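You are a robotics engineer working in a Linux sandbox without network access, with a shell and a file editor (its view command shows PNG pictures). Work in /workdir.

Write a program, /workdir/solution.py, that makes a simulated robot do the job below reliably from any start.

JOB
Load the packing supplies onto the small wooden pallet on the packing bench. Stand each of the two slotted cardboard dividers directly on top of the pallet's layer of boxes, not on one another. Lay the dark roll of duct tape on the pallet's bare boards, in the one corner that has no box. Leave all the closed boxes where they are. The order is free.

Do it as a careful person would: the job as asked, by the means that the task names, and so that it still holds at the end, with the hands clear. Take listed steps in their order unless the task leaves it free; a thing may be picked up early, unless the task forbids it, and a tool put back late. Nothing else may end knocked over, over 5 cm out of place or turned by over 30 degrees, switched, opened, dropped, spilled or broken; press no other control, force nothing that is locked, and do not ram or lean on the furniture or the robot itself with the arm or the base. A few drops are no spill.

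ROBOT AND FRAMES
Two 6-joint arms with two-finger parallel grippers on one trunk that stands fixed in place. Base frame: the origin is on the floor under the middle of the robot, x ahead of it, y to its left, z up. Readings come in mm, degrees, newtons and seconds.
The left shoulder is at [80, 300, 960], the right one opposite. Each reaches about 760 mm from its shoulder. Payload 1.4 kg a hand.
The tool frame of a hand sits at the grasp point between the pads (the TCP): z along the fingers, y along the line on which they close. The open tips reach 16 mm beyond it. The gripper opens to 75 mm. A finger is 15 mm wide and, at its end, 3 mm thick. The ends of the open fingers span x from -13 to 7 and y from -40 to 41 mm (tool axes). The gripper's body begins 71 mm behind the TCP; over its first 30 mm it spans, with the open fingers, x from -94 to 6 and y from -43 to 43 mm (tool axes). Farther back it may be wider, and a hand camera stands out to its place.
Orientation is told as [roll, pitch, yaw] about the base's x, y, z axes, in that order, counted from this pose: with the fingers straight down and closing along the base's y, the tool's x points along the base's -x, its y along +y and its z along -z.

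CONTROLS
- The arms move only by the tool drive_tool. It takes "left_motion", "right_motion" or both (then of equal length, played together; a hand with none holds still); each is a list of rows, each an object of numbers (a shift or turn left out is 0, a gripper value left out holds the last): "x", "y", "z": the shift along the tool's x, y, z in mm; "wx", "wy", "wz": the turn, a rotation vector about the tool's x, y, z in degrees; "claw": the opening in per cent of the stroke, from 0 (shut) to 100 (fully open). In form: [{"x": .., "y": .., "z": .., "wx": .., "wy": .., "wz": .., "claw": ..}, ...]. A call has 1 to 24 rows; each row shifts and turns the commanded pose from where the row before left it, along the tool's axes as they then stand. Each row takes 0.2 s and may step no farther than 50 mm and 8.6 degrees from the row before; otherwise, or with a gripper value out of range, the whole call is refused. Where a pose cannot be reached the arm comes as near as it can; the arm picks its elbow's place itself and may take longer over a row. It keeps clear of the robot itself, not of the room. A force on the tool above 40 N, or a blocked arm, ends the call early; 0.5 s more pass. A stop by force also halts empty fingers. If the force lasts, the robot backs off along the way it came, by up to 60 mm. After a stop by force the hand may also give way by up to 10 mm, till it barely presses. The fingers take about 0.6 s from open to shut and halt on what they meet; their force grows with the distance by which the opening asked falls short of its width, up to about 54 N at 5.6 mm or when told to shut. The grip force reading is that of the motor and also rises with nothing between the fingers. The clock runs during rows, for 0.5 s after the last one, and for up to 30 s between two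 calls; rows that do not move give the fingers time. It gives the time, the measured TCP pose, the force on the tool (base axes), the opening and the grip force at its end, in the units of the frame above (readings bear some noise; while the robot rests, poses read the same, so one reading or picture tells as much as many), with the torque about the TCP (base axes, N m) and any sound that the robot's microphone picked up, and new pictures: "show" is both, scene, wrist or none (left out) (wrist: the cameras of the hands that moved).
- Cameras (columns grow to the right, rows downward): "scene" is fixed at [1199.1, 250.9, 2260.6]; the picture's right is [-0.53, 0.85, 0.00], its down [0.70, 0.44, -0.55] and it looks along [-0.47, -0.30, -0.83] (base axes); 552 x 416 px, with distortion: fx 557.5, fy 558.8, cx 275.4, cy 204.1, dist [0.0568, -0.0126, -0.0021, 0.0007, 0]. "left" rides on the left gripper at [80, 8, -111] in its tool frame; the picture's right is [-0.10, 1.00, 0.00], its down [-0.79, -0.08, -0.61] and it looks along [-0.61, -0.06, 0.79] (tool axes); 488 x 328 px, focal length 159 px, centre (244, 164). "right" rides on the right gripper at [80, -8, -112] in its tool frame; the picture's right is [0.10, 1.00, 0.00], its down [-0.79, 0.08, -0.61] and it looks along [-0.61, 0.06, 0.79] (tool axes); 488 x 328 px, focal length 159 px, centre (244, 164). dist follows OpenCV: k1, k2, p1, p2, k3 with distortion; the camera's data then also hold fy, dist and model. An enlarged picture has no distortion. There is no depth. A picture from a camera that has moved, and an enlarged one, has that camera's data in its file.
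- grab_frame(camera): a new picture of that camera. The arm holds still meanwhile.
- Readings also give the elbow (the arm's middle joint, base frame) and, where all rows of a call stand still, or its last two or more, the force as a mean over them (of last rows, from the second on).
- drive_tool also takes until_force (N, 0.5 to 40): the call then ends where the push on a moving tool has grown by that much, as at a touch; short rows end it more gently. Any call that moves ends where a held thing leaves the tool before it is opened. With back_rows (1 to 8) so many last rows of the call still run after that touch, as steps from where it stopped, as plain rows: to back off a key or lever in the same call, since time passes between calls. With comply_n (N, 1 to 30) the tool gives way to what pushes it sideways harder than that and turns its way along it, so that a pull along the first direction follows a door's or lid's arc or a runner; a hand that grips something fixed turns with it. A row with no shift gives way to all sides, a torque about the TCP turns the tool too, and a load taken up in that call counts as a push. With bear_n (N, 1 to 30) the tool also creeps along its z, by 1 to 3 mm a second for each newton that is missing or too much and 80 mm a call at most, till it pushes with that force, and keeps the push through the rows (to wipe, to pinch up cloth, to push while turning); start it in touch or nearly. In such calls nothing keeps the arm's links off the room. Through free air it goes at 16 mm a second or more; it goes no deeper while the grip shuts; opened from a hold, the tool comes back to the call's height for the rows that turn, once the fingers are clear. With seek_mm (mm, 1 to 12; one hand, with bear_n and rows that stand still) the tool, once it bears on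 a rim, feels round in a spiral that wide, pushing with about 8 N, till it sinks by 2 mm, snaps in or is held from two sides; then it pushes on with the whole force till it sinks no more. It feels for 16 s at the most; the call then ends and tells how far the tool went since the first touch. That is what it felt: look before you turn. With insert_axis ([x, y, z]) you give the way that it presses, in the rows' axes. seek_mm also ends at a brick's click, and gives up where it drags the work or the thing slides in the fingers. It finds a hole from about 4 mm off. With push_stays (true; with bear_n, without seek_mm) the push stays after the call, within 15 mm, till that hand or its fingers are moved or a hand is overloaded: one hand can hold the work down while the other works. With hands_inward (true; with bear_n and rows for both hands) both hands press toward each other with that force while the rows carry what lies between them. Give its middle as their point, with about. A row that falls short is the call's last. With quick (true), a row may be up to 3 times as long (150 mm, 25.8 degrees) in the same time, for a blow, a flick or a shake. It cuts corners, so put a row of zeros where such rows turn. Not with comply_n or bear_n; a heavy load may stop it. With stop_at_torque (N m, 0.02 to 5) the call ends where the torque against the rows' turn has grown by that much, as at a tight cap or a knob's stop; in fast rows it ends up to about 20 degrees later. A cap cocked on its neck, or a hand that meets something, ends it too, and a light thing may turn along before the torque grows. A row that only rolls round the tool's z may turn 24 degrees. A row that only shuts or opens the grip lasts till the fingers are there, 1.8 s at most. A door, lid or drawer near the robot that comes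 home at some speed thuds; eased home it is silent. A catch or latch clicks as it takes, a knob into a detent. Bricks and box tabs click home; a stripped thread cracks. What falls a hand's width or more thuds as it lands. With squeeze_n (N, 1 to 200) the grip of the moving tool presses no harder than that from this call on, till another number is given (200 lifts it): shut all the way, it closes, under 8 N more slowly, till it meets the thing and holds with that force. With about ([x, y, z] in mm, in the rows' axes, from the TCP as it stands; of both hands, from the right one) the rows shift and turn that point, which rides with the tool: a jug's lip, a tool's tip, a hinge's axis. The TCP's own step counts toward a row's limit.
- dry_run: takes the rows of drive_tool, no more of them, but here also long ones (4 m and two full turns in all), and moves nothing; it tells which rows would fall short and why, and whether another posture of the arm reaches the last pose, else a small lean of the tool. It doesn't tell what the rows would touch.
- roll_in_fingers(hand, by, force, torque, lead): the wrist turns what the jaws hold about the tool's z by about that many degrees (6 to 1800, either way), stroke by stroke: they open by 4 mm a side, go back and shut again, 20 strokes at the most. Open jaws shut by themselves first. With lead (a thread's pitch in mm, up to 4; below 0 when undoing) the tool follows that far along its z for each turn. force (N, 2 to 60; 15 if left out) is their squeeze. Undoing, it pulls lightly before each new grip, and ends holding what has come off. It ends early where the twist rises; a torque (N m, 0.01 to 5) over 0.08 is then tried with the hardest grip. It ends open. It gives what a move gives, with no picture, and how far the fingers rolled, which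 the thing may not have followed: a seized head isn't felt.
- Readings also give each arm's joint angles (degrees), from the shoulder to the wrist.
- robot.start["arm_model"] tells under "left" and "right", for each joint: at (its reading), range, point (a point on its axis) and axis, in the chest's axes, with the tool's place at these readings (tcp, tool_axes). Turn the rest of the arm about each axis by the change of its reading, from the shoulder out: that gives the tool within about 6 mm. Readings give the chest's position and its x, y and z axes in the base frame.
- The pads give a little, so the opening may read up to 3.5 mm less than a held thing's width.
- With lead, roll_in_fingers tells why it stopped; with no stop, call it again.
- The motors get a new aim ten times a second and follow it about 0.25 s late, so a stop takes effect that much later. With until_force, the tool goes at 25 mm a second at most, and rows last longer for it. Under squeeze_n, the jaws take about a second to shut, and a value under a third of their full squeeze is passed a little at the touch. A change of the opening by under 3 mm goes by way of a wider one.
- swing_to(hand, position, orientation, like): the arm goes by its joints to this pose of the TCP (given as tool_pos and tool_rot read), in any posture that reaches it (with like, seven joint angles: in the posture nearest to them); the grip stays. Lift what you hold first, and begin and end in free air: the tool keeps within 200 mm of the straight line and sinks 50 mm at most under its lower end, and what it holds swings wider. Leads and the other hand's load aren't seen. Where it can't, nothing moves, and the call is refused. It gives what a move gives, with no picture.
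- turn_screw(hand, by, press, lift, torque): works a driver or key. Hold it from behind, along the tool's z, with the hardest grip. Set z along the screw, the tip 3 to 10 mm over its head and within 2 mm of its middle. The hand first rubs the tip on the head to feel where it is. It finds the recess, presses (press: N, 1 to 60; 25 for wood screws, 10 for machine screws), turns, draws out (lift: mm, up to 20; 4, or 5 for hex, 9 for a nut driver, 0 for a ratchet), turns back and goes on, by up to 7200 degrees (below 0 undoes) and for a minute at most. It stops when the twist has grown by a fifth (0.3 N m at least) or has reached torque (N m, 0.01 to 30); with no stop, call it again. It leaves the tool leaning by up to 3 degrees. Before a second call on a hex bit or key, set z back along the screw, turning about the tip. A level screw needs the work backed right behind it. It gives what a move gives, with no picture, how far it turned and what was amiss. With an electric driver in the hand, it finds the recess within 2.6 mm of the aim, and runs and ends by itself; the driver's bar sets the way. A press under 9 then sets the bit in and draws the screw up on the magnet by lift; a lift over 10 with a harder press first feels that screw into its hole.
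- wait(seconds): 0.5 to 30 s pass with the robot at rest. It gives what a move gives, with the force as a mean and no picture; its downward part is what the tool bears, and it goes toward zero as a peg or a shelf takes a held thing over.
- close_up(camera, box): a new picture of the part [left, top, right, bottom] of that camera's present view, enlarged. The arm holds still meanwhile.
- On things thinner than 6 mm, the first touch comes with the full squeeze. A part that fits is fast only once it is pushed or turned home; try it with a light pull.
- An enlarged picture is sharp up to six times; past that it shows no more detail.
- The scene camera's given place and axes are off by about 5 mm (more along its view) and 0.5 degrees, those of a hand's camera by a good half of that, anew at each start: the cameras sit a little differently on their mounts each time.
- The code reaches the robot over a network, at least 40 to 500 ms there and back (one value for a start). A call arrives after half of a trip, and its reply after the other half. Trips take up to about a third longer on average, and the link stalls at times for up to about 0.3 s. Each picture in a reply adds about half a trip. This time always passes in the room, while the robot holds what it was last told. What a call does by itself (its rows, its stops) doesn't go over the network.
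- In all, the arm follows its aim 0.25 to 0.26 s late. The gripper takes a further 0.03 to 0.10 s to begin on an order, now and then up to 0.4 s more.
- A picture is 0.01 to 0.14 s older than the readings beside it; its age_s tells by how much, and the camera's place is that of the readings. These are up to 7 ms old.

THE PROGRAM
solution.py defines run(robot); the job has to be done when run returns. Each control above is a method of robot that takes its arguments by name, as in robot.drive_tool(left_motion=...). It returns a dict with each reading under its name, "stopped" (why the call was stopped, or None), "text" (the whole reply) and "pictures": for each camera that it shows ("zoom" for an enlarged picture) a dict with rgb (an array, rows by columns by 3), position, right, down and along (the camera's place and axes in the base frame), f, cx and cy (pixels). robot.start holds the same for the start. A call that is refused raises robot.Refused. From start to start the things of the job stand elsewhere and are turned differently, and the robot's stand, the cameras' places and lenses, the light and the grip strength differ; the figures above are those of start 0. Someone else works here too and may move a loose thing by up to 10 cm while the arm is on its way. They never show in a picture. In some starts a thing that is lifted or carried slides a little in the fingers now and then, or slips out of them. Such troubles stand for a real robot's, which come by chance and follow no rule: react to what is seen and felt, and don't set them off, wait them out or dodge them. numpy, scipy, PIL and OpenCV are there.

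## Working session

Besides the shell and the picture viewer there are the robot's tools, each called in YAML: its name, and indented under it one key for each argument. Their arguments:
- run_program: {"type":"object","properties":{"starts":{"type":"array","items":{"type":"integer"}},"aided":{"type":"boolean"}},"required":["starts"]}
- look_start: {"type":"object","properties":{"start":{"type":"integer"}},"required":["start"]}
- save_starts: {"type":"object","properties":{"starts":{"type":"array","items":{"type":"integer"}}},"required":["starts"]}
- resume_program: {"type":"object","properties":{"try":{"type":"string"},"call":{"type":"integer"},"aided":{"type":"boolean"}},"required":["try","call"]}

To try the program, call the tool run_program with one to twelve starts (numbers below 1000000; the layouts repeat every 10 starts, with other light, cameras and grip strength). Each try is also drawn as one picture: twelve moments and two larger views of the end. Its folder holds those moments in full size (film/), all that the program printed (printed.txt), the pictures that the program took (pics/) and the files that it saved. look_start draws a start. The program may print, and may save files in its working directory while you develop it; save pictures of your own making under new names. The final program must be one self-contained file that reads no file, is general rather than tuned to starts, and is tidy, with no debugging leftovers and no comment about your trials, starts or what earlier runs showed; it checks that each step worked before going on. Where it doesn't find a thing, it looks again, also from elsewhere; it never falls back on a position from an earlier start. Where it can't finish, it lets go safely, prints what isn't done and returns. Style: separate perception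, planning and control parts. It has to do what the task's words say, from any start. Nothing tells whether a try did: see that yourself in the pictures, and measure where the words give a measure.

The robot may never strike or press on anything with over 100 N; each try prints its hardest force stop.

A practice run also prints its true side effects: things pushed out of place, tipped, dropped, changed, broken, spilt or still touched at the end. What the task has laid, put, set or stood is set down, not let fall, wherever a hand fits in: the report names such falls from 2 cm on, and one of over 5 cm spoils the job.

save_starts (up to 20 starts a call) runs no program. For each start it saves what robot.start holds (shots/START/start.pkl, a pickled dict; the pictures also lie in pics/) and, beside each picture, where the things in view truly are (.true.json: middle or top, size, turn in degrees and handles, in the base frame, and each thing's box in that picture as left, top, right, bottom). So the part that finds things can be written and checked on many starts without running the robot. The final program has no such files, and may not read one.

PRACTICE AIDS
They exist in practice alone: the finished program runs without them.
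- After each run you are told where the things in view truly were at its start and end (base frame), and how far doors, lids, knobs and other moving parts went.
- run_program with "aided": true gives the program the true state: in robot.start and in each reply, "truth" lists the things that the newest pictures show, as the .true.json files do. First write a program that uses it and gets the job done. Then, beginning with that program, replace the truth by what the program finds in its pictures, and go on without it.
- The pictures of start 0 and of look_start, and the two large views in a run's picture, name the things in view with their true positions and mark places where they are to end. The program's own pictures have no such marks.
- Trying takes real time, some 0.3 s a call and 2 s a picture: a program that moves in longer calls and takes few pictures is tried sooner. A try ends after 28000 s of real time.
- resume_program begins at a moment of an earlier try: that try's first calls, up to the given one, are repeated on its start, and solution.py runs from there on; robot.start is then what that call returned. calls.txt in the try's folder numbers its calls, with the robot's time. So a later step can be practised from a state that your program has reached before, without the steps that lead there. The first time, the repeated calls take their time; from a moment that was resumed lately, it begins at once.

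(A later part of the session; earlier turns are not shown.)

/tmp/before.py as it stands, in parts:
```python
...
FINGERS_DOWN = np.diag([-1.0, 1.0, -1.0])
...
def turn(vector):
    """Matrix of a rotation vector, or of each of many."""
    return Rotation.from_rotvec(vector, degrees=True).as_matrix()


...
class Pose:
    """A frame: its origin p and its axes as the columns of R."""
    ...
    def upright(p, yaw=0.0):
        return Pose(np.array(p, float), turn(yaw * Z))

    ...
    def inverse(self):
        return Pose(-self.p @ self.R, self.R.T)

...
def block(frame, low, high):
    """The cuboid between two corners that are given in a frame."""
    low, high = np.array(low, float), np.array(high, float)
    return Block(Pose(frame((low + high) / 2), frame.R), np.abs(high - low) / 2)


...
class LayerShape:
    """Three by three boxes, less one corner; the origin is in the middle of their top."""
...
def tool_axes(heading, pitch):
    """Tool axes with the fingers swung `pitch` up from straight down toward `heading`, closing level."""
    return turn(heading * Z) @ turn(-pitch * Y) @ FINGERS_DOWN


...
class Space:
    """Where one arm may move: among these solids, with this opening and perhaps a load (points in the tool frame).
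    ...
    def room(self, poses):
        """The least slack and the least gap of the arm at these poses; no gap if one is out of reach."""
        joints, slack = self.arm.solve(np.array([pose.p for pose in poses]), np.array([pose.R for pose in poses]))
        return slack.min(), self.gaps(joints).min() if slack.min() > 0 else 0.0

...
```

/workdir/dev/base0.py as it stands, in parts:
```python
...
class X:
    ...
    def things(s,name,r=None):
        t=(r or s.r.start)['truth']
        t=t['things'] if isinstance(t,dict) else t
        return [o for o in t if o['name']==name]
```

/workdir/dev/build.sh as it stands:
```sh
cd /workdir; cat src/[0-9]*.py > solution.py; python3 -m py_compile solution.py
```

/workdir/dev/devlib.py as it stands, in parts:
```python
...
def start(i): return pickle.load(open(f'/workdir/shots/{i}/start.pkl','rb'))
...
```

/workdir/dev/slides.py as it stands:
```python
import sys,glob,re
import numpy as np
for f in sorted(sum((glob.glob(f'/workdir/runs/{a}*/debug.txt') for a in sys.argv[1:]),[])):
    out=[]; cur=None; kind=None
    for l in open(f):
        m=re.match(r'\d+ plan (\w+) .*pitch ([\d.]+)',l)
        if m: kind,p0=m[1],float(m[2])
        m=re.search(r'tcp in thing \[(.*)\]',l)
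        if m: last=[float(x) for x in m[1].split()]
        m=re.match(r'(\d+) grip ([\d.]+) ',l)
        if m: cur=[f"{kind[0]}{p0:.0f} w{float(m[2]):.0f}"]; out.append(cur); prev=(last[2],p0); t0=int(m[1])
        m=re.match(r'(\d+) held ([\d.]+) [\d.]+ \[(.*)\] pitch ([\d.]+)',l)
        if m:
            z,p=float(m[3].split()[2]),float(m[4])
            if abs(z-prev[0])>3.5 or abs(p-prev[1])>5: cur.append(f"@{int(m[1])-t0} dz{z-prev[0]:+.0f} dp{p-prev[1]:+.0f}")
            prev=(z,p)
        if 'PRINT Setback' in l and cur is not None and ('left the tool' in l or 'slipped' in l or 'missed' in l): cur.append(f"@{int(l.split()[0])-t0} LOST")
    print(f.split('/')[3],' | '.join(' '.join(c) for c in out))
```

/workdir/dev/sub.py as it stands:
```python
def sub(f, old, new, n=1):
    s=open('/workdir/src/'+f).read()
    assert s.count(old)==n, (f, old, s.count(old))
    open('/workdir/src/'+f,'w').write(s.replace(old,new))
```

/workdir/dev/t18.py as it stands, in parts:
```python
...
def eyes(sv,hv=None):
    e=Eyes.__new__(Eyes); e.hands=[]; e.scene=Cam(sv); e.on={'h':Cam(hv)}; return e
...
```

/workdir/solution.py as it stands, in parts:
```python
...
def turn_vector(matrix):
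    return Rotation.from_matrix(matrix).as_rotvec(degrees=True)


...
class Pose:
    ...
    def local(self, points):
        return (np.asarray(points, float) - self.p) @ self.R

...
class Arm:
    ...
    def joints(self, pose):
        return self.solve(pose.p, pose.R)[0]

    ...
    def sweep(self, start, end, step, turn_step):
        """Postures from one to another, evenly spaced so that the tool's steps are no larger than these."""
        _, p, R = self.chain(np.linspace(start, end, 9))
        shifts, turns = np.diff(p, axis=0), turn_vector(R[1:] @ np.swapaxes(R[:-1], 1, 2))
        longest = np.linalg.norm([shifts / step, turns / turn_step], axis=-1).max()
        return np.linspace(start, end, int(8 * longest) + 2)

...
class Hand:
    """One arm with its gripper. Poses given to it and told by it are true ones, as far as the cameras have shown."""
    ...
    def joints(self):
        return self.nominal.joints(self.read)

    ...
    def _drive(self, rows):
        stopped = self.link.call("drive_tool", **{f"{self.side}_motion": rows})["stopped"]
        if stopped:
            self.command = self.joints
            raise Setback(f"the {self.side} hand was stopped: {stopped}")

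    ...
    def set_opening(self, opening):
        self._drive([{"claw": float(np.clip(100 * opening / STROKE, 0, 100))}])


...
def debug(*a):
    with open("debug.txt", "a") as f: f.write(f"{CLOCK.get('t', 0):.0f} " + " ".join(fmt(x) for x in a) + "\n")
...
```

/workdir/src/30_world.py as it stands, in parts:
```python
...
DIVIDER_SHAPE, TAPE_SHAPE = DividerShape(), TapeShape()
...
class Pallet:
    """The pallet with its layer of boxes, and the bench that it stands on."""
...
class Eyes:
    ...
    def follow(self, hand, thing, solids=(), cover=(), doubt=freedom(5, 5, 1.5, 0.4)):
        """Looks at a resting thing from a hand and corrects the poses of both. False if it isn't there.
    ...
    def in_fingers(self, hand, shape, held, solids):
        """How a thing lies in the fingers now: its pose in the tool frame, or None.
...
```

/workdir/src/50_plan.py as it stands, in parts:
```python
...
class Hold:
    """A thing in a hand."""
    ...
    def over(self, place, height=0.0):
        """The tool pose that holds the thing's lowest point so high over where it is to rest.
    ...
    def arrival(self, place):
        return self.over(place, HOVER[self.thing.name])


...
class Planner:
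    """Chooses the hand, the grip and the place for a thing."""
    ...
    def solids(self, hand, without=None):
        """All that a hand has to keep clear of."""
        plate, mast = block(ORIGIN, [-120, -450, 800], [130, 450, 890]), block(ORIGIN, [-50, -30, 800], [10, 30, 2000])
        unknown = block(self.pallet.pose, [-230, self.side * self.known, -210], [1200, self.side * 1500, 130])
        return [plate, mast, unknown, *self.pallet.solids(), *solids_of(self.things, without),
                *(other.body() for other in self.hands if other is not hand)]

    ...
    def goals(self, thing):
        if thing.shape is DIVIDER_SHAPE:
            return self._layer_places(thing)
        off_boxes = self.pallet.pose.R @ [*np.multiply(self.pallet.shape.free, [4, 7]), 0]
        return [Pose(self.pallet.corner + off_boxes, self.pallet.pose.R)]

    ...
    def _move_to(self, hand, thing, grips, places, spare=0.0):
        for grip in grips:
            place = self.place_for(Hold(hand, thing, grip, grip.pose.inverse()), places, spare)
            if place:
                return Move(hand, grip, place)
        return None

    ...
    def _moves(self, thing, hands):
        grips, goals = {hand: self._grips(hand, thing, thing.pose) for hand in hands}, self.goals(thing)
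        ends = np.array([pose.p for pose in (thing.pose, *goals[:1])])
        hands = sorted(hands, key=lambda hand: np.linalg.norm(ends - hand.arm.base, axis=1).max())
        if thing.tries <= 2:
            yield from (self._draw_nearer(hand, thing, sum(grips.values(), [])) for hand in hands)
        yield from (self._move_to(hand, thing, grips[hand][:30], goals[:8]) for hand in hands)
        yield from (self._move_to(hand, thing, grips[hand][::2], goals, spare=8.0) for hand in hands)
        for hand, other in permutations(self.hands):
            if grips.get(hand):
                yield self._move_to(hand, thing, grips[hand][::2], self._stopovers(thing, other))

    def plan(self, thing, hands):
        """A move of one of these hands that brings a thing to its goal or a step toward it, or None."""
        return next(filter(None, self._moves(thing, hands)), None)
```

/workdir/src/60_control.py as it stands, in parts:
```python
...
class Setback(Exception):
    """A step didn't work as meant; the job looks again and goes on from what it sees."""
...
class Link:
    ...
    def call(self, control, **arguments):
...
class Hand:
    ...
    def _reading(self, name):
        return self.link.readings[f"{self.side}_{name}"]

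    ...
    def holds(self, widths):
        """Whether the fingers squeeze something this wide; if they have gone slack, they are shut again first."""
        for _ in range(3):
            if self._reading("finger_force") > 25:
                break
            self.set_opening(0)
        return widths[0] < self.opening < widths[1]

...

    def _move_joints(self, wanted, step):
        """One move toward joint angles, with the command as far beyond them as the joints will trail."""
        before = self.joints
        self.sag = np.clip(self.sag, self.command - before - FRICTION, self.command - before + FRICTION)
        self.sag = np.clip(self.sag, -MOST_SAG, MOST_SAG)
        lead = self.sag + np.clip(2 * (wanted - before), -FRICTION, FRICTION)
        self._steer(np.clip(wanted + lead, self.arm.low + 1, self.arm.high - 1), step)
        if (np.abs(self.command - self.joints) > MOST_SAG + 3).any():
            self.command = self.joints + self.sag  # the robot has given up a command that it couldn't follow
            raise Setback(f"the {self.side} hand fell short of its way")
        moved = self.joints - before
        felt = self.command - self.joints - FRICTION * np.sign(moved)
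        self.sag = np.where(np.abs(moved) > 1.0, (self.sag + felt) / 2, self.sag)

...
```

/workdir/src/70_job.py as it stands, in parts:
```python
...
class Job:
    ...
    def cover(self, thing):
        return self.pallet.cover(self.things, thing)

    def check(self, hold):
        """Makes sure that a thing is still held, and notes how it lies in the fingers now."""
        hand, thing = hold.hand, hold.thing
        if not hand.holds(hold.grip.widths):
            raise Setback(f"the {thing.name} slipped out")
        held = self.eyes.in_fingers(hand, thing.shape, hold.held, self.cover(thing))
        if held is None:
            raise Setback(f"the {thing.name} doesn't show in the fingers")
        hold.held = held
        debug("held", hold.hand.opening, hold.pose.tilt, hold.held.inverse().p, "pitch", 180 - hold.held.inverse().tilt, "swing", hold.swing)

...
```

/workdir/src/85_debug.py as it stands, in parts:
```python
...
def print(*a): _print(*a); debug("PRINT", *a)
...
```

```bash
cd /workdir && python3 - <<'E'
import sys; sys.path.insert(0,'dev')
from sub import sub
sub('60_control.py','''            self.command = self.joints + self.sag  # the robot has given up a command that it couldn't follow
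''','''            self._anchor()
''')
sub('60_control.py','''    def _move_joints(self, wanted, step):
''','''    def _anchor(self):
        """Gives the robot a command that keeps the arm where it is; it may have given up one that it couldn't follow."""
        self.command = self.joints + self.sag
        pose = self.nominal.pose(self.command)
        angles = Rotation.from_matrix(pose.R @ FINGERS_DOWN).as_euler("xyz", degrees=True)
        self.link.call("swing_to", hand=self.side, position=pose.p.tolist(), orientation=angles.tolist(),
                       like=list(self._reading("joint angles")))

    def _move_joints(self, wanted, step):
''')
sub('60_control.py','''"""Gives the robot a command that keeps the arm where it is; it may have given up one that it couldn't follow."""''','''"""Commands the arm to stay where it is, since the robot may have given up a command it couldn't follow."""''')
sub('70_job.py','''        if not hand.holds(hold.grip.widths):
            raise Setback(f"the {thing.name} slipped out")
        held = self.eyes.in_fingers(hand, thing.shape, hold.held, self.cover(thing))
        if held is None:
''','''        held = hand.holds(hold.grip.widths) and self.eyes.in_fingers(hand, thing.shape, hold.held, self.cover(thing))
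        if not hand.holds(hold.grip.widths):
            raise Setback(f"the {thing.name} slipped out")
        if not held:
''')
sub('50_plan.py','''        yield from (self._move_to(hand, thing, grips[hand][:30], goals[:8]) for hand in hands)
''','''        for spare in (4.0, 0.0) if thing.shape is TAPE_SHAPE else (0.0,):
            yield from (self._move_to(hand, thing, grips[hand][:30], goals[:8], spare) for hand in hands)
''')
E
cat > dev/t19.py <<'E'
import sys; sys.path.insert(0,'/workdir/dev')
from devlib import *
class R:
    def __init__(s, st): s.start=st; s.Refused=Exception
for st,px,py in ((1,610,-250),(0,610,-300),(4,560,-300),(5,660,-300)):
    job=Job(R(start(st)))
    job.pallet=Pallet(LayerShape((-1,1)),Pose.upright([px,py,1070],0))
    job.planner=Planner(job.hands,job.pallet,job.things); job.planner.known=800
    job.pallet.stands=[block(Pose.upright([px+120,py+480,970]),[-79,-145,-110],[79,145,0])]
    for t,p,y in zip(job.things,([px,py-140,1070],[px+60,py+110,1070]),(0,15)): t.pose,t.seen=Pose.upright(p,y),True
    for h in job.hands:
        hd=50*np.sign(h.arm.base[1]); g=Pose(h.arm.base+turn(hd*Z)@[310,0,280],tool_axes(hd,72))
        h.link.readings[h.side+'_tool_pos']=g.p; h.link.readings[h.side+'_tool_rot']=Rotation.from_matrix(g.R@FINGERS_DOWN).as_euler('xyz',degrees=True)
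    tape=job.things[2]; tape.seen=True; tape.tries=3
    print('start',st)
    for p in ([px+120,py+480,970],[px+90,py+440,970],[px,py+474,860],[px-100,py+388,860],[px-32,py+380,860],[px-160,py+470,860],[px-190,py+400,860],[px-10,py+362,860],[px-150,py+190,960],[px-120,py+230,960],[px+10,py+240,1070],[px+120,py+660,860],[px-190,py+600,860]):
        tape.pose=Pose.upright(p); t0=time.time(); m=job.planner.plan(tape,job.hands)
        if not m: print(' ',p,'NONE'); continue
        hold=Hold(m.hand,tape,m.grip,m.grip.pose.inverse())
        sp=Space(m.hand.arm,job.planner.solids(m.hand,tape),50.)
        print(' ',p,m.hand.side,'pitch %.0f'%m.grip.pitch,m.grip.pose.p,'->',m.place.p,'slack/gap',np.round(sp.room([hold.over(m.place),hold.arrival(m.place)]),1),'%.1fs'%(time.time()-t0))
E
python3 dev/t19.py
```

```text
start 1
  [730, 230, 970] left pitch 66 [ -7.7 -44.   44.9] -> [472. -45. 960.] slack/gap [71.6 37.6] 0.3s
  [700, 190, 970] left pitch 60 [-10.6 -43.4  42.1] -> [472. -45. 960.] slack/gap [68.4 33.7] 0.2s
  [610, 224, 860] left pitch 40 [ -5.2 -45.3  36.8] -> [472. -45. 960.] slack/gap [14. 25.] 0.2s
  [510, 138, 860] left pitch 40 [16.5 42.6 36.8] -> [472. -45. 960.] slack/gap [13.5 25. ] 0.3s
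  [578, 130, 860] left pitch 40 [15.3 43.  36.8] -> [472. -45. 960.] slack/gap [13.9 25. ] 0.3s
  [450, 220, 860] left pitch 40 [ -8.1 -44.9  36.8] -> [472. -45. 960.] slack/gap [13.8 25. ] 0.3s
  [420, 150, 860] left pitch 40 [-16.6 -42.5  36.8] -> [472. -45. 960.] slack/gap [14. 25.] 0.4s
  [600, 112, 860] left pitch 40 [ 9.9 44.5 36.8] -> [472. -45. 960.] slack/gap [13.2 25. ] 0.3s
  [460, -60, 960] right pitch 30 [-24.1  39.5  37.4] -> [472. -45. 960.] slack/gap [13.9 24.2] 0.3s
  [490, -20, 960] right pitch 32 [-30.5  34.7  37.3] -> [472. -45. 960.] slack/gap [18.9 24.4] 0.3s
  [620, -10, 1070] right pitch 70 [-23.1  38.3  46.6] -> [472. -45. 960.] slack/gap [54.3 40. ] 0.2s
  [730, 410, 860] left pitch 58 [-4.1 44.5 41.1] -> [472. -45. 960.] slack/gap [64.5 25. ] 0.1s
  [420, 350, 860] left pitch 40 [  7.3 -45.   36.8] -> [472. -45. 960.] slack/gap [13.9 25. ] 0.3s
start 0
  [730, 180, 970] left pitch 68 [-10.9 -43.4  45.8] -> [472. -95. 960.] slack/gap [78.8 37.7] 0.1s
  [700, 140, 970] left pitch 62 [-13.8 -42.5  43.1] -> [472. -95. 960.] slack/gap [69.  35.1] 0.1s
  [610, 174, 860] left pitch 48 [ -6.8 -44.3  35.9] -> [472. -95. 960.] slack/gap [19.  25.4] 0.3s
  [510, 88, 860] right pitch 38 [-29.4  35.1  36.9] -> [472. -95. 960.] slack/gap [34.2 24.9] 0.4s
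  [578, 80, 860] left pitch 46 [20.  40.4 36.1] -> [472. -95. 960.] slack/gap [11.6 25.4] 0.3s
  [450, 170, 860] right pitch 40 [ 31.5 -33.   36.8] -> [472. -95. 960.] slack/gap [21.8 24.3] 0.4s
  [420, 100, 860] right pitch 30 [-34.6  30.7  37.4] -> [472. -95. 960.] slack/gap [18.8 24.2] 0.4s
  [600, 62, 860] left pitch 46 [14.8 42.6 36.1] -> [472. -95. 960.] slack/gap [11.6 25.4] 0.3s
  [460, -110, 960] right pitch 30 [-20.2  41.7  37.4] -> [472. -95. 960.] slack/gap [19.  24.2] 0.3s
  [490, -70, 960] right pitch 30 [-22.1  40.7  37.4] -> [472. -95. 960.] slack/gap [18.8 24.2] 0.3s
  [620, -60, 1070] right pitch 66 [-20.4  39.8  44.9] -> [472. -95. 960.] slack/gap [52.7 37.6] 0.2s
  [730, 360, 860] left pitch 56 [-0.7 44.7 40.1] -> [472. -95. 960.] slack/gap [50.3 25.9] 0.2s
  [420, 300, 860] right pitch 62 [-39.8  20.3  43.1] -> [472. -95. 960.] slack/gap [56.8 35.1] 0.3s
start 4
  [680, 180, 970] left pitch 56 [-11.4 -43.2  40.1] -> [422. -95. 960.] slack/gap [61.3 31. ] 0.2s
  [650, 140, 970] left pitch 52 [-14.4 -42.4  37.8] -> [422. -95. 960.] slack/gap [53.7 28. ] 0.2s
  [560, 174, 860] left pitch 40 [-10.1 -44.5  36.8] -> [422. -95. 960.] slack/gap [14.9 25. ] 0.3s
  [460, 88, 860] left pitch 40 [22.3 39.8 36.8] -> [422. -95. 960.] slack/gap [15.3 25. ] 0.4s
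  [528, 80, 860] left pitch 40 [20.4 40.8 36.8] -> [422. -95. 960.] slack/gap [15.3 25. ] 0.4s
  [400, 170, 860] left pitch 40 [-15.3 -43.   36.8] -> [422. -95. 960.] slack/gap [15.2 25. ] 0.4s
  [370, 100, 860] right pitch 30 [-36.8  28.1  37.4] -> [422. -95. 960.] slack/gap [23.7 24.2] 0.4s
  [550, 62, 860] left pitch 40 [15.1 43.1 36.8] -> [422. -95. 960.] slack/gap [15.3 25. ] 0.3s
  [410, -110, 960] right pitch 30 [-22.4  40.5  37.4] -> [422. -95. 960.] slack/gap [23.5 24.2] 0.3s
  [440, -70, 960] right pitch 30 [-24.3  39.4  37.4] -> [422. -95. 960.] slack/gap [23.7 24.2] 0.4s
  [570, -60, 1070] right pitch 58 [-21.7  39.1  41.1] -> [422. -95. 960.] slack/gap [52.3 32.4] 0.2s
  [680, 360, 860] left pitch 44 [-2.3 45.2 36.4] -> [422. -95. 960.] slack/gap [30.9 25.3] 0.2s
  [370, 300, 860] left pitch 40 [  1.1 -45.6  36.8] -> [422. -95. 960.] slack/gap [15.1 25. ] 0.3s
start 5
  [780, 180, 970] left pitch 82 [ -9.  -44.1  51.5] -> [522. -95. 960.] slack/gap [58.6 32.8] 0.1s
  [750, 140, 970] left pitch 74 [-12.4 -43.2  48.3] -> [522. -95. 960.] slack/gap [73.3 35.2] 0.1s
  [660, 174, 860] left pitch 54 [ -5.9 -44.3  39. ] -> [522. -95. 960.] slack/gap [11.6 29.5] 0.2s
  [560, 88, 860] right pitch 46 [-25.5  37.2  36.1] -> [522. -95. 960.] slack/gap [45.2 25.4] 0.3s
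  [628, 80, 860] left pitch 54 [19.2 40.4 39. ] -> [522. -95. 960.] slack/gap [12.3 24.6] 0.3s
  [500, 170, 860] right pitch 48 [ 30.7 -32.7  35.9] -> [522. -95. 960.] slack/gap [33.3 25.4] 0.3s
  [470, 100, 860] right pitch 34 [-36.4  28.2  37.2] -> [522. -95. 960.] slack/gap [14.9 24.6] 0.4s
  [650, 62, 860] left pitch 54 [14.  42.5 39. ] -> [522. -95. 960.] slack/gap [12.4 26.9] 0.2s
  [510, -110, 960] right pitch 34 [-17.8  42.5  37.2] -> [522. -95. 960.] slack/gap [15.  24.6] 0.3s
  [540, -70, 960] right pitch 36 [ 14.2 -43.7  37.1] -> [522. -95. 960.] slack/gap [20.5 12.2] 0.3s
  [670, -60, 1070] right pitch 74 [-18.6  40.9  48.3] -> [522. -95. 960.] slack/gap [55.2 42.4] 0.1s
  [780, 360, 860] NONE
  [470, 300, 860] right pitch 72 [-34.8  28.2  47.5] -> [522. -95. 960.] slack/gap [56.8 41.2] 0.3s
```

```bash
cd /workdir && cat > dev/drop.py <<'E'


_go0 = Job.go
DROP = {"done": False, "left": None}
def _go1(self, hand, goal, hold=None, planned=None):
    if hold and hold.thing.shape is TAPE_SHAPE and not DROP["done"]:
        DROP["done"] = True
        rng = np.random.default_rng(int(np.asarray(hand.link.robot.start["pictures"]["scene"]["position"]).sum() * 10))
        way = planned or [hand.joints, hand.arm.joints(goal)]
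        total = sum(len(hand.nominal.sweep(a, b, 27.0, 1.5 + 27 / 5)) - 1 for a, b in zip(way, way[1:]))
        share = rng.uniform(0.0, 0.3) if rng.uniform() < 0.45 else rng.uniform(0.3, 0.97)
        DROP["left"] = int(share * total)
        debug("DROP at row", DROP["left"], "of", total)
    _go0(self, hand, goal, hold, planned)
Job.go = _go1
_steer0 = Hand._steer
def _steer1(self, command, step):
    k = DROP["left"]
    if k is None: return _steer0(self, command, step)
    postures = self.nominal.sweep(self.command, command, step, 1.5 + step / 5)
    if k >= len(postures) - 1:
        DROP["left"] -= len(postures) - 1
        return _steer0(self, command, step)
    DROP["left"] = None
    postures = postures[:k + 4]
    poses = [self.nominal.pose(j) for j in postures]
    rows = [dict(zip(("x", "y", "z", "wx", "wy", "wz"), map(float, (*a.local(b.p), *turn_vector(a.R.T @ b.R))))) for a, b in zip(poses, poses[1:])]
    rows[k]["claw"] = 55.0
    self.command = postures[-1]
    try:
        for first in range(0, len(rows), 24): self._drive(rows[first:first + 24])
    finally:
        print("TEST drop near", self.nominal.pose(postures[k]).p.round())
        self.set_opening(0)
    raise Setback("test drop")
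Hand._steer = _steer1
E
sh dev/build.sh && cat dev/drop.py >> solution.py && python3 -m py_compile solution.py
```

```text
(no output)
```

run_program:
  starts: [132,133,134,135,136,137,138,139,140,141,142,143]
  aided: false

```text
start 132: the program ran to its end; ended at 327 s after 256 calls; force stops 0; side effects: none; picture: runs/031_start132/film.png
truly, at the start (base frame, mm): small cardboard divider middle [520.0, 230.0, 1085.0], turned -90.0 degrees; pallet stack top [610.0, -250.0, 1070.0], turned -90.0 degrees; small cardboard divider middle [520.0, 229.0, 935.0], turned -90.0 degrees; duct tape middle [743.0, 231.0, 994.0], turned 18.0 degrees; free pallet corner top [475.0, -50.0, 960.0], turned -90.0 degrees; cardboard box middle [476.0, -448.0, 1015.0], turned -90.0 degrees; cardboard box middle [476.0, -250.0, 1015.0], turned -90.0 degrees; cardboard box middle [610.0, -448.0, 1015.0], turned -90.0 degrees; cardboard box middle [610.0, -250.0, 1015.0], turned -91.0 degrees; small wooden pallet middle [610.0, -250.0, 910.0], turned -90.0 degrees; cardboard box middle [730.0, 230.0, 915.0], turned -90.0 degrees
truly, at the end (base frame, mm): small cardboard divider middle [616.0, -387.0, 1145.0], turned -90.0 degrees; pallet stack top [610.0, -250.0, 1070.0], turned -90.0 degrees; small cardboard divider middle [674.0, -142.0, 1145.0], turned -75.0 degrees; duct tape middle [474.0, -46.0, 984.0], turned -18.0 degrees; cardboard box middle [476.0, -448.0, 1015.0], turned -90.0 degrees; cardboard box middle [476.0, -250.0, 1015.0], turned -90.0 degrees; cardboard box middle [610.0, -448.0, 1015.0], turned -90.0 degrees
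truly, parts that move: right case flap turns from 0 (shut) to 165 (open) degrees: 125 at the start, 125 to 125 on the way, 125 at the end
TEST drop near [ 487.  108. 1050.]
Setback: test drop.
Done: both dividers stand on the boxes and the tape lies in the free corner.

start 133: the program ran to its end; ended at 453 s after 280 calls; force stops 0; side effects: tape roll was dropped, not set down; duct tape was let fall 6 cm into its place; picture: runs/031_start133/film.png
truly, at the start (base frame, mm): small cardboard divider middle [520.0, 230.0, 1085.0], turned -90.0 degrees; pallet stack top [610.0, -250.0, 1070.0], turned -90.0 degrees; small cardboard divider middle [520.0, 229.0, 935.0], turned -90.0 degrees; duct tape middle [732.0, 255.0, 994.0], turned -14.0 degrees; free pallet corner top [475.0, -50.0, 960.0], turned -90.0 degrees; cardboard box middle [476.0, -448.0, 1015.0], turned -90.0 degrees; cardboard box middle [476.0, -250.0, 1015.0], turned -90.0 degrees; cardboard box middle [610.0, -448.0, 1015.0], turned -90.0 degrees; cardboard box middle [610.0, -250.0, 1015.0], turned -91.0 degrees; small wooden pallet middle [610.0, -250.0, 910.0], turned -90.0 degrees; cardboard box middle [730.0, 230.0, 915.0], turned -90.0 degrees
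truly, at the end (base frame, mm): small cardboard divider middle [611.0, -390.0, 1145.0], turned -91.0 degrees; small cardboard divider middle [674.0, -140.0, 1145.0], turned -75.0 degrees; duct tape middle [476.0, -43.0, 984.0], turned -64.0 degrees; free pallet corner top [475.0, -50.0, 960.0], turned -90.0 degrees; cardboard box middle [476.0, -448.0, 1015.0], turned -90.0 degrees; cardboard box middle [476.0, -250.0, 1015.0], turned -90.0 degrees; cardboard box middle [610.0, -448.0, 1015.0], turned -90.0 degrees
truly, parts that move: right case flap turns from 0 (shut) to 165 (open) degrees: 125 at the start, 125 to 125 on the way, 125 at the end
TEST drop near [ 439.  -61. 1091.]
Setback: test drop.
Done: both dividers stand on the boxes and the tape lies in the free corner.

start 134: the program ran to its end; ended at 433 s after 304 calls; force stops 0; side effects: none; picture: runs/031_start134/film.png
truly, at the start (base frame, mm): small cardboard divider middle [470.0, 180.0, 1085.0], turned -90.0 degrees; pallet stack top [560.0, -300.0, 1070.0], turned -90.0 degrees; small cardboard divider middle [470.0, 179.0, 935.0], turned -90.0 degrees; duct tape middle [684.0, 214.0, 994.0], turned 73.0 degrees; free pallet corner top [425.0, -100.0, 960.0], turned -90.0 degrees; cardboard box middle [426.0, -498.0, 1015.0], turned -90.0 degrees; cardboard box middle [426.0, -300.0, 1015.0], turned -90.0 degrees; cardboard box middle [560.0, -498.0, 1015.0], turned -90.0 degrees; cardboard box middle [560.0, -300.0, 1015.0], turned -91.0 degrees; small wooden pallet middle [560.0, -300.0, 910.0], turned -90.0 degrees; cardboard box middle [680.0, 180.0, 915.0], turned -90.0 degrees
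truly, at the end (base frame, mm): small cardboard divider middle [562.0, -438.0, 1145.0], turned -89.0 degrees; pallet stack top [560.0, -300.0, 1070.0], turned -90.0 degrees; small cardboard divider middle [620.0, -189.0, 1145.0], turned -75.0 degrees; duct tape middle [421.0, -96.0, 984.0], turned 22.0 degrees; free pallet corner top [425.0, -100.0, 960.0], turned -90.0 degrees; cardboard box middle [426.0, -498.0, 1015.0], turned -90.0 degrees; cardboard box middle [426.0, -300.0, 1015.0], turned -90.0 degrees; cardboard box middle [560.0, -498.0, 1015.0], turned -90.0 degrees; cardboard box middle [560.0, -300.0, 1015.0], turned -91.0 degrees
truly, parts that move: right case flap turns from 0 (shut) to 165 (open) degrees: 125 at the start, 125 to 125 on the way, 125 at the end
Setback: the divider is not where it was.
TEST drop near [ 453.   50. 1080.]
Setback: test drop.
Done: both dividers stand on the boxes and the tape lies in the free corner.

start 135: the program ran to its end; ended at 482 s after 328 calls; force stops 0; side effects: none; picture: runs/031_start135/film.png
truly, at the start (base frame, mm): small cardboard divider middle [570.0, 180.0, 1085.0], turned -90.0 degrees; pallet stack top [660.0, -300.0, 1070.0], turned -90.0 degrees; small cardboard divider middle [570.0, 179.0, 935.0], turned -90.0 degrees; duct tape middle [776.0, 200.0, 994.0], turned -90.0 degrees; free pallet corner top [525.0, -100.0, 960.0], turned -90.0 degrees; cardboard box middle [526.0, -300.0, 1015.0], turned -90.0 degrees; cardboard box middle [526.0, -498.0, 1015.0], turned -90.0 degrees; small wooden pallet middle [660.0, -300.0, 910.0], turned -90.0 degrees; cardboard box middle [660.0, -300.0, 1015.0], turned -91.0 degrees; cardboard box middle [780.0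, 180.0, 915.0], turned -90.0 degrees; cardboard box middle [660.0, -498.0, 1015.0], turned -90.0 degrees; cardboard box middle [660.0, -102.0, 1015.0], turned -90.0 degrees
truly, at the end (base frame, mm): small cardboard divider middle [628.0, -449.0, 1145.0], turned -90.0 degrees; small cardboard divider middle [700.0, -191.0, 1145.0], turned -104.0 degrees; duct tape middle [523.0, -94.0, 984.0], turned 44.0 degrees; free pallet corner top [525.0, -100.0, 960.0], turned -90.0 degrees; cardboard box middle [526.0, -498.0, 1015.0], turned -90.0 degrees
truly, parts that move: right case flap turns from 0 (shut) to 165 (open) degrees: 125 at the start, 125 to 125 on the way, 125 at the end
TEST drop near [ 484.  -30. 1105.]
Setback: test drop.
Done: both dividers stand on the boxes and the tape lies in the free corner.

start 136: the program ran to its end; ended at 330 s after 262 calls; force stops 0; side effects: none; picture: runs/031_start136/film.png
truly, at the start (base frame, mm): small cardboard divider middle [520.0, 230.0, 1085.0], turned -90.0 degrees; pallet stack top [610.0, -250.0, 1070.0], turned -90.0 degrees; small cardboard divider middle [520.0, 229.0, 935.0], turned -90.0 degrees; duct tape middle [722.0, 276.0, 994.0], turned -94.0 degrees; free pallet corner top [475.0, -50.0, 960.0], turned -90.0 degrees; cardboard box middle [476.0, -448.0, 1015.0], turned -90.0 degrees; cardboard box middle [476.0, -250.0, 1015.0], turned -90.0 degrees; cardboard box middle [610.0, -448.0, 1015.0], turned -90.0 degrees; cardboard box middle [610.0, -250.0, 1015.0], turned -91.0 degrees; small wooden pallet middle [610.0, -250.0, 910.0], turned -90.0 degrees; cardboard box middle [730.0, 230.0, 915.0], turned -90.0 degrees
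truly, at the end (base frame, mm): small cardboard divider middle [614.0, -389.0, 1145.0], turned -90.0 degrees; small cardboard divider middle [675.0, -140.0, 1145.0], turned -75.0 degrees; duct tape middle [478.0, -44.0, 984.0], turned -124.0 degrees; cardboard box middle [476.0, -448.0, 1015.0], turned -90.0 degrees; cardboard box middle [476.0, -250.0, 1015.0], turned -90.0 degrees; cardboard box middle [610.0, -448.0, 1015.0], turned -90.0 degrees
truly, parts that move: right case flap turns from 0 (shut) to 165 (open) degrees: 125 at the start, 125 to 125 on the way, 125 at the end
TEST drop near [ 436.   -9. 1076.]
Setback: test drop.
Done: both dividers stand on the boxes and the tape lies in the free corner.

start 137: the program ran to its end; ended at 401 s after 274 calls; force stops 0; side effects: none; picture: runs/031_start137/film.png
truly, at the start (base frame, mm): small cardboard divider middle [520.0, 230.0, 1085.0], turned -90.0 degrees; pallet stack top [610.0, -250.0, 1070.0], turned -90.0 degrees; small cardboard divider middle [520.0, 229.0, 935.0], turned -90.0 degrees; duct tape middle [716.0, 182.0, 994.0], turned -91.0 degrees; free pallet corner top [475.0, -50.0, 960.0], turned -90.0 degrees; cardboard box middle [476.0, -448.0, 1015.0], turned -90.0 degrees; cardboard box middle [476.0, -250.0, 1015.0], turned -90.0 degrees; cardboard box middle [610.0, -448.0, 1015.0], turned -90.0 degrees; cardboard box middle [610.0, -250.0, 1015.0], turned -91.0 degrees; small wooden pallet middle [610.0, -250.0, 910.0], turned -90.0 degrees; cardboard box middle [730.0, 230.0, 915.0], turned -90.0 degrees
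truly, at the end (base frame, mm): small cardboard divider middle [614.0, -389.0, 1145.0], turned -91.0 degrees; small cardboard divider middle [672.0, -141.0, 1145.0], turned -76.0 degrees; duct tape middle [475.0, -44.0, 984.0], turned -114.0 degrees; cardboard box middle [476.0, -448.0, 1015.0], turned -90.0 degrees; cardboard box middle [476.0, -250.0, 1015.0], turned -90.0 degrees; cardboard box middle [610.0, -448.0, 1015.0], turned -90.0 degrees
TEST drop near [ 491.  103. 1067.]
Setback: test drop.
Done: both dividers stand on the boxes and the tape lies in the free corner.

start 138: the program ran to its end; ended at 396 s after 266 calls; force stops 0; side effects: none; picture: runs/031_start138/film.png
truly, at the start (base frame, mm): small cardboard divider middle [470.0, 180.0, 1085.0], turned -90.0 degrees; pallet stack top [560.0, -300.0, 1070.0], turned -90.0 degrees; small cardboard divider middle [470.0, 179.0, 935.0], turned -90.0 degrees; duct tape middle [682.0, 201.0, 994.0], turned -6.0 degrees; free pallet corner top [425.0, -100.0, 960.0], turned -90.0 degrees; cardboard box middle [426.0, -498.0, 1015.0], turned -90.0 degrees; cardboard box middle [426.0, -300.0, 1015.0], turned -90.0 degrees; cardboard box middle [560.0, -498.0, 1015.0], turned -90.0 degrees; cardboard box middle [560.0, -300.0, 1015.0], turned -91.0 degrees; small wooden pallet middle [560.0, -300.0, 910.0], turned -90.0 degrees; cardboard box middle [680.0, 180.0, 915.0], turned -90.0 degrees
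truly, at the end (base frame, mm): small cardboard divider middle [568.0, -433.0, 1145.0], turned -90.0 degrees; small cardboard divider middle [626.0, -178.0, 1145.0], turned -75.0 degrees; duct tape middle [426.0, -93.0, 984.0], turned -73.0 degrees; cardboard box middle [426.0, -498.0, 1015.0], turned -90.0 degrees; cardboard box middle [426.0, -300.0, 1015.0], turned -90.0 degrees; cardboard box middle [560.0, -498.0, 1015.0], turned -90.0 degrees; cardboard box middle [560.0, -300.0, 1015.0], turned -91.0 degrees
truly, parts that move: right case flap turns from 0 (shut) to 165 (open) degrees: 125 at the start, 125 to 125 on the way, 125 at the end
TEST drop near [ 449.   82. 1046.]
Setback: test drop.
Done: both dividers stand on the boxes and the tape lies in the free corner.

start 139: the program ran to its end; ended at 493 s after 356 calls; force stops 0; side effects: none; picture: runs/031_start139/film.png
truly, at the start (base frame, mm): small cardboard divider middle [520.0, 230.0, 1085.0], turned -90.0 degrees; pallet stack top [610.0, -250.0, 1070.0], turned -90.0 degrees; small cardboard divider middle [520.0, 229.0, 935.0], turned -90.0 degrees; duct tape middle [727.0, 205.0, 994.0], turned 93.0 degrees; free pallet corner top [475.0, -50.0, 960.0], turned -90.0 degrees; cardboard box middle [476.0, -448.0, 1015.0], turned -90.0 degrees; cardboard box middle [476.0, -250.0, 1015.0], turned -90.0 degrees; cardboard box middle [610.0, -448.0, 1015.0], turned -90.0 degrees; cardboard box middle [610.0, -250.0, 1015.0], turned -91.0 degrees; small wooden pallet middle [610.0, -250.0, 910.0], turned -90.0 degrees; cardboard box middle [730.0, 230.0, 915.0], turned -90.0 degrees
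truly, at the end (base frame, mm): small cardboard divider middle [618.0, -390.0, 1145.0], turned -90.0 degrees; small cardboard divider middle [671.0, -140.0, 1145.0], turned -75.0 degrees; duct tape middle [476.0, -46.0, 984.0], turned 9.0 degrees; free pallet corner top [475.0, -50.0, 960.0], turned -90.0 degrees; cardboard box middle [476.0, -448.0, 1015.0], turned -90.0 degrees; cardboard box middle [476.0, -250.0, 1015.0], turned -90.0 degrees; cardboard box middle [610.0, -448.0, 1015.0], turned -90.0 degrees
truly, parts that move: right case flap turns from 0 (shut) to 165 (open) degrees: 125 at the start, 125 to 125 on the way, 125 at the end
Setback: the left hand was stopped: stopped in row 3 (left hand): the held thing left the tool; the commanded pose is now the measured one.
TEST drop near [ 463.   84. 1069.]
Setback: test drop.
Setback: the left hand was stopped: stopped in row 2 (left hand): the held thing left the tool; the commanded pose is now the measured one.
Done: both dividers stand on the boxes and the tape lies in the free corner.

start 140: the program ran to its end; ended at 400 s after 297 calls; force stops 0; side effects: none; picture: runs/031_start140/film.png
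truly, at the start (base frame, mm): small cardboard divider middle [520.0, 180.0, 1085.0], turned -90.0 degrees; pallet stack top [610.0, -300.0, 1070.0], turned -90.0 degrees; small cardboard divider middle [520.0, 179.0, 935.0], turned -90.0 degrees; duct tape middle [730.0, 151.0, 994.0], turned -3.0 degrees; free pallet corner top [475.0, -100.0, 960.0], turned -90.0 degrees; cardboard box middle [476.0, -498.0, 1015.0], turned -90.0 degrees; cardboard box middle [476.0, -300.0, 1015.0], turned -90.0 degrees; cardboard box middle [610.0, -498.0, 1015.0], turned -90.0 degrees; cardboard box middle [610.0, -300.0, 1015.0], turned -91.0 degrees; small wooden pallet middle [610.0, -300.0, 910.0], turned -90.0 degrees
truly, at the end (base frame, mm): small cardboard divider middle [610.0, -442.0, 1145.0], turned -91.0 degrees; small cardboard divider middle [672.0, -192.0, 1145.0], turned -77.0 degrees; duct tape middle [474.0, -99.0, 984.0], turned -75.0 degrees; cardboard box middle [476.0, -498.0, 1015.0], turned -90.0 degrees; cardboard box middle [476.0, -300.0, 1015.0], turned -90.0 degrees; cardboard box middle [610.0, -498.0, 1015.0], turned -90.0 degrees
TEST drop near [ 705.  103. 1086.]
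Setback: test drop.
Setback: the left hand was stopped: stopped in row 8 (left hand): the held thing left the tool; the commanded pose is now the measured one.
Done: both dividers stand on the boxes and the tape lies in the free corner.

start 141: the program ran to its end; ended at 338 s after 260 calls; force stops 0; side effects: none; picture: runs/031_start141/film.png
truly, at the start (base frame, mm): small cardboard divider middle [520.0, 230.0, 1085.0], turned -90.0 degrees; pallet stack top [610.0, -250.0, 1070.0], turned -90.0 degrees; small cardboard divider middle [520.0, 229.0, 935.0], turned -90.0 degrees; duct tape middle [729.0, 265.0, 994.0], turned -75.0 degrees; free pallet corner top [475.0, -50.0, 960.0], turned -90.0 degrees; cardboard box middle [476.0, -448.0, 1015.0], turned -90.0 degrees; cardboard box middle [476.0, -250.0, 1015.0], turned -90.0 degrees; cardboard box middle [610.0, -448.0, 1015.0], turned -90.0 degrees; cardboard box middle [610.0, -250.0, 1015.0], turned -91.0 degrees; small wooden pallet middle [610.0, -250.0, 910.0], turned -90.0 degrees; cardboard box middle [730.0, 230.0, 915.0], turned -90.0 degrees
truly, at the end (base frame, mm): small cardboard divider middle [613.0, -389.0, 1145.0], turned -91.0 degrees; small cardboard divider middle [676.0, -138.0, 1145.0], turned -75.0 degrees; duct tape middle [475.0, -44.0, 984.0], turned -126.0 degrees; cardboard box middle [476.0, -448.0, 1015.0], turned -90.0 degrees; cardboard box middle [476.0, -250.0, 1015.0], turned -90.0 degrees; cardboard box middle [610.0, -448.0, 1015.0], turned -90.0 degrees
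truly, parts that move: right case flap turns from 0 (shut) to 165 (open) degrees: 125 at the start, 125 to 125 on the way, 125 at the end
TEST drop near [ 590.  126. 1094.]
Setback: test drop.
Done: both dividers stand on the boxes and the tape lies in the free corner.

start 142: the program ran to its end; ended at 369 s after 272 calls; force stops 0; side effects: none; picture: runs/031_start142/film.png
truly, at the start (base frame, mm): small cardboard divider middle [520.0, 230.0, 1085.0], turned -90.0 degrees; pallet stack top [610.0, -250.0, 1070.0], turned -90.0 degrees; small cardboard divider middle [520.0, 229.0, 935.0], turned -90.0 degrees; duct tape middle [743.0, 231.0, 994.0], turned 18.0 degrees; free pallet corner top [475.0, -50.0, 960.0], turned -90.0 degrees; cardboard box middle [476.0, -448.0, 1015.0], turned -90.0 degrees; cardboard box middle [476.0, -250.0, 1015.0], turned -90.0 degrees; cardboard box middle [610.0, -448.0, 1015.0], turned -90.0 degrees; cardboard box middle [610.0, -250.0, 1015.0], turned -91.0 degrees; small wooden pallet middle [610.0, -250.0, 910.0], turned -90.0 degrees; cardboard box middle [730.0, 230.0, 915.0], turned -90.0 degrees
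truly, at the end (base frame, mm): small cardboard divider middle [615.0, -389.0, 1145.0], turned -90.0 degrees; small cardboard divider middle [672.0, -142.0, 1145.0], turned -76.0 degrees; duct tape middle [476.0, -45.0, 984.0], turned 109.0 degrees; free pallet corner top [475.0, -50.0, 960.0], turned -90.0 degrees; cardboard box middle [476.0, -448.0, 1015.0], turned -90.0 degrees; cardboard box middle [476.0, -250.0, 1015.0], turned -90.0 degrees; cardboard box middle [610.0, -448.0, 1015.0], turned -90.0 degrees
truly, parts that move: right case flap turns from 0 (shut) to 165 (open) degrees: 125 at the start, 125 to 125 on the way, 125 at the end
TEST drop near [ 653.  136. 1087.]
Setback: test drop.
Done: both dividers stand on the boxes and the tape lies in the free corner.

start 143: the program ran to its end; ended at 329 s after 255 calls; force stops 0; side effects: none; picture: runs/031_start143/film.png
truly, at the start (base frame, mm): small cardboard divider middle [520.0, 230.0, 1085.0], turned -90.0 degrees; pallet stack top [610.0, -250.0, 1070.0], turned -90.0 degrees; small cardboard divider middle [520.0, 229.0, 935.0], turned -90.0 degrees; duct tape middle [732.0, 255.0, 994.0], turned -14.0 degrees; free pallet corner top [475.0, -50.0, 960.0], turned -90.0 degrees; cardboard box middle [476.0, -448.0, 1015.0], turned -90.0 degrees; cardboard box middle [476.0, -250.0, 1015.0], turned -90.0 degrees; cardboard box middle [610.0, -448.0, 1015.0], turned -90.0 degrees; cardboard box middle [610.0, -250.0, 1015.0], turned -91.0 degrees; small wooden pallet middle [610.0, -250.0, 910.0], turned -90.0 degrees; cardboard box middle [730.0, 230.0, 915.0], turned -90.0 degrees
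truly, at the end (base frame, mm): small cardboard divider middle [612.0, -391.0, 1145.0], turned -91.0 degrees; small cardboard divider middle [673.0, -138.0, 1145.0], turned -75.0 degrees; duct tape middle [478.0, -47.0, 984.0], turned -65.0 degrees; free pallet corner top [475.0, -50.0, 960.0], turned -90.0 degrees; cardboard box middle [476.0, -448.0, 1015.0], turned -90.0 degrees; cardboard box middle [476.0, -250.0, 1015.0], turned -90.0 degrees; cardboard box middle [610.0, -448.0, 1015.0], turned -90.0 degrees
truly, parts that move: right case flap turns from 0 (shut) to 165 (open) degrees: 125 at the start, 125 to 125 on the way, 125 at the end
TEST drop near [ 685.  187. 1084.]
Setback: test drop.
Done: both dividers stand on the boxes and the tape lies in the free corner.
```

```bash
cd /workdir; python3 dev/slides.py 031; awk '/DROP at/{f=1} f' runs/031_start133/debug.txt | grep -v "rough\|learn\|new way" | cut -c1-170 | head -60
```

```text
031_start132 d95 w1 | d80 w1 @25 dz+4 dp+4 | t70 w20 @6 dz+4 dp-6 | t38 w21
031_start133 d95 w1 | d80 w1 | t66 w24 | t30 w21 @7 dz-7 dp-1
031_start134 d80 w1 @20 dz+16 dp+6 | d80 w1 | t54 w22 | t38 w21
031_start135 d95 w1 | d90 w1 | t68 w0 | t64 w23 | t44 w22
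031_start136 d95 w1 | d80 w1 | t62 w22 | t32 w21
031_start137 d95 w1 | d80 w1 | t64 w20 | t38 w21
031_start138 d80 w1 | d75 w1 | t56 w22 | t38 w20
031_start139 d95 w1 | d80 w1 | t62 w23 @7 LOST | t62 w24 | t38 w21 @10 LOST | t38 w21
031_start140 d85 w1 @19 dz+9 dp+5 | d80 w1 @19 dz+6 dp+4 | t70 w24 @9 dz+4 dp-13 | t70 w23 @11 LOST | t66 w26 @6 dz+2 dp-9 @14 dz+4 dp-7
031_start141 d95 w1 | d80 w1 | t62 w22 | t38 w20
031_start142 d95 w1 | d80 w1 | t70 w22 | t38 w21
031_start143 d95 w1 | d80 w1 | t64 w23 | t56 w22
314 DROP at row 21 of 22
314 route left [ 564.  158. 1048.] [ 412.   59. 1058.] [ 441.  -74. 1066.]
324 PRINT TEST drop near [ 439.  -61. 1091.]
325 PRINT Setback: test drop.
330 route left [ 259.  537. 1240.]
338 measure 43 divider <[ 612.9 -388.  1063. ] yaw -1.3 tilt 0.2 s 0.92 n 55> moved [-0.   0.1  0.1]
338 measure 44 divider <[ 675.5 -136.6 1064.1] yaw 15.0 tilt 0.4 s 0.88 n 65> moved [-0.1 -0.  -0. ]
338 measure 45 tape <[ 470.   -56.1 1039.6] yaw -35.3 tilt 0.5 s 0.06 n 79> moved [ -5.9 -10.7   1.7]
338 measure 46 tape <[469.6 -22.6 955.8] yaw -0.0 tilt 0.2 s 0.90 n 70> moved [-3.9 -3.1 -7.5]
338 measure 47 tape <[430.4 -53.3 878.8] yaw -0.2 tilt 7.5 s 0.30 n 74> moved [ 1.4  0.6 24.4]
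338 survey divider True [ 612.9 -388.  1063. ] -1; divider True [ 675.5 -136.6 1064.1] 15; tape True [469.6 -22.6 955.8] -0;
338 plan tape [469.6 -22.6 955.8] right [ 20.1 -41.7  37.4] pitch 30.00 [473.7 -41.1 955.1] -14.88
350 route right [ 312. -312. 1235.] [ 423.  -97. 1088.]
357 sight 48 tape <[464.4 -17.1 947. ] yaw 0.6 tilt 1.0 s 0.93 n 78> moved [-5.2  5.5 -8.8] tcp in thing [-47.8 -76.6 137.8]
357 plan tape [468.3 -22.5 952.7] right [ 20.  -41.7  37.4] pitch 30.00 [473.7 -41.1 955.1] -14.88
361 route right [ 421.  -97. 1085.]
362 sight 49 tape <[468.8 -23.1 953.9] yaw 0.1 tilt 0.1 s 0.92 n 78> moved [ 0.5 -0.6  1.2] tcp in thing [-49.  -73.9 129.8]
369 sight 50 tape <[467.7 -25.1 953.5] yaw -0.2 tilt 0.4 s 0.83 n 76> moved [-0.4 -2.3  0.7] tcp in thing [  4.4 -47.4  87.9]
374 sight 51 tape <[467.9 -24.2 953.3] yaw 0.1 tilt 0.2 s 0.89 n 73> moved [-0.4 -1.   0.2] tcp in thing [ 21.3 -40.4  72.7]
389 sight 52 tape <[467.5 -22.9 952.5] yaw 0.1 tilt 0.4 s 0.94 n 69> moved [-0.8  0.4 -0.8] tcp in thing [ 20.5 -42.6  42.6]
397 sight 53 tape <[468.  -23.4 952.6] yaw 0.1 tilt 0.2 s 0.91 n 70> moved [-0.2 -0.1 -0.5] tcp in thing [ 18.2 -40.9  39.7]
397 grip miss [-1.8  0.9  2.4] [ 0.7 -0.5  0.4] thing [468.2 -23.4 953. ]
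401 grip 21.20 49.90
408 sight 54 tape <[469.6 -24.  986.3] yaw -2.7 tilt 1.4 s 0.91 n 57> moved [5.9 4.2 8.6] tcp in thing [ 14.8 -43.4  32.3]
408 held 20.90 1.41 [ 14.8 -43.4  32.3] pitch 29.05 swing 0
408 route right [ 477.  -87. 1052.]
411 sight 55 tape <[ 471.3  -42.  1019.5] yaw -15.2 tilt 0.5 s 0.91 n 58> moved [0.2 0.4 0.3] tcp in thing [ 14.5 -43.4  32.2]
411 held 20.90 0.49 [ 14.5 -43.4  32.2] pitch 28.97 swing 0
411 measure 56 tape <[ 471.6  -40.8 1020.4] yaw -15.3 tilt 0.9 s 0.82 n 69> moved [0.3 1.2 0.9]
411 hover [-2.4  0.1 65. ] 0.60
417 sight 57 tape <[ 475.5  -40.2 1006.5] yaw -15.0 tilt 1.1 s 0.88 n 57> moved [-0.2  0.7 -0. ] tcp in thing [ 14.7 -43.9  32.6]
417 held 20.90 1.14 [ 14.7 -43.9  32.6] pitch 29.01 swing 0
417 measure 58 tape <[ 476.   -41.  1006.3] yaw -15.2 tilt 1.2 s 0.86 n 65> moved [ 0.5 -0.8 -0.2]
417 hover [ 2.   0.5 51.2] 1.13
424 sight 59 tape <[473.  -42.6 987.8] yaw -14.7 tilt 0.5 s 0.89 n 57> moved [-0.3 -0.9  0.5] tcp in thing [ 14.8 -43.1  31.8]
424 held 20.90 0.52 [ 14.8 -43.1  31.8] pitch 28.75 swing 0
424 measure 60 tape <[472.6 -40.5 986.8] yaw -14.6 tilt 0.1 s 0.83 n 64> moved [-0.5  2.1 -1. ]
424 hover [-0.9 -0.8 32.4] 0.44
437 down [2.8 1.1 2. ]
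443 route right [ 444.  -98. 1106.] [ 259. -537. 1240.]
450 measure 61 divider <[ 612.9 -388.1 1063. ] yaw -1.3 tilt 0.2 s 0.93 n 55> moved [-0.  -0.1 -0.1]
450 measure 62 divider <[ 675.5 -136.5 1064.2] yaw 15.2 tilt 0.2 s 0.88 n 64> moved [-0.1  0.1  0.1]
450 measure 63 tape <[476.4 -40.  954.8] yaw -14.9 tilt 0.2 s 0.91 n 62> moved [-0.1 -0.  -2.3]
450 survey divider True [ 612.9 -388.1 1063. ] -1; divider True [ 675.5 -136.5 1064.2] 15; tape True [476.4 -40.  954.8] -15;
450 PRINT Done: both dividers stand on the boxes and the tape lies in the free corner.
```

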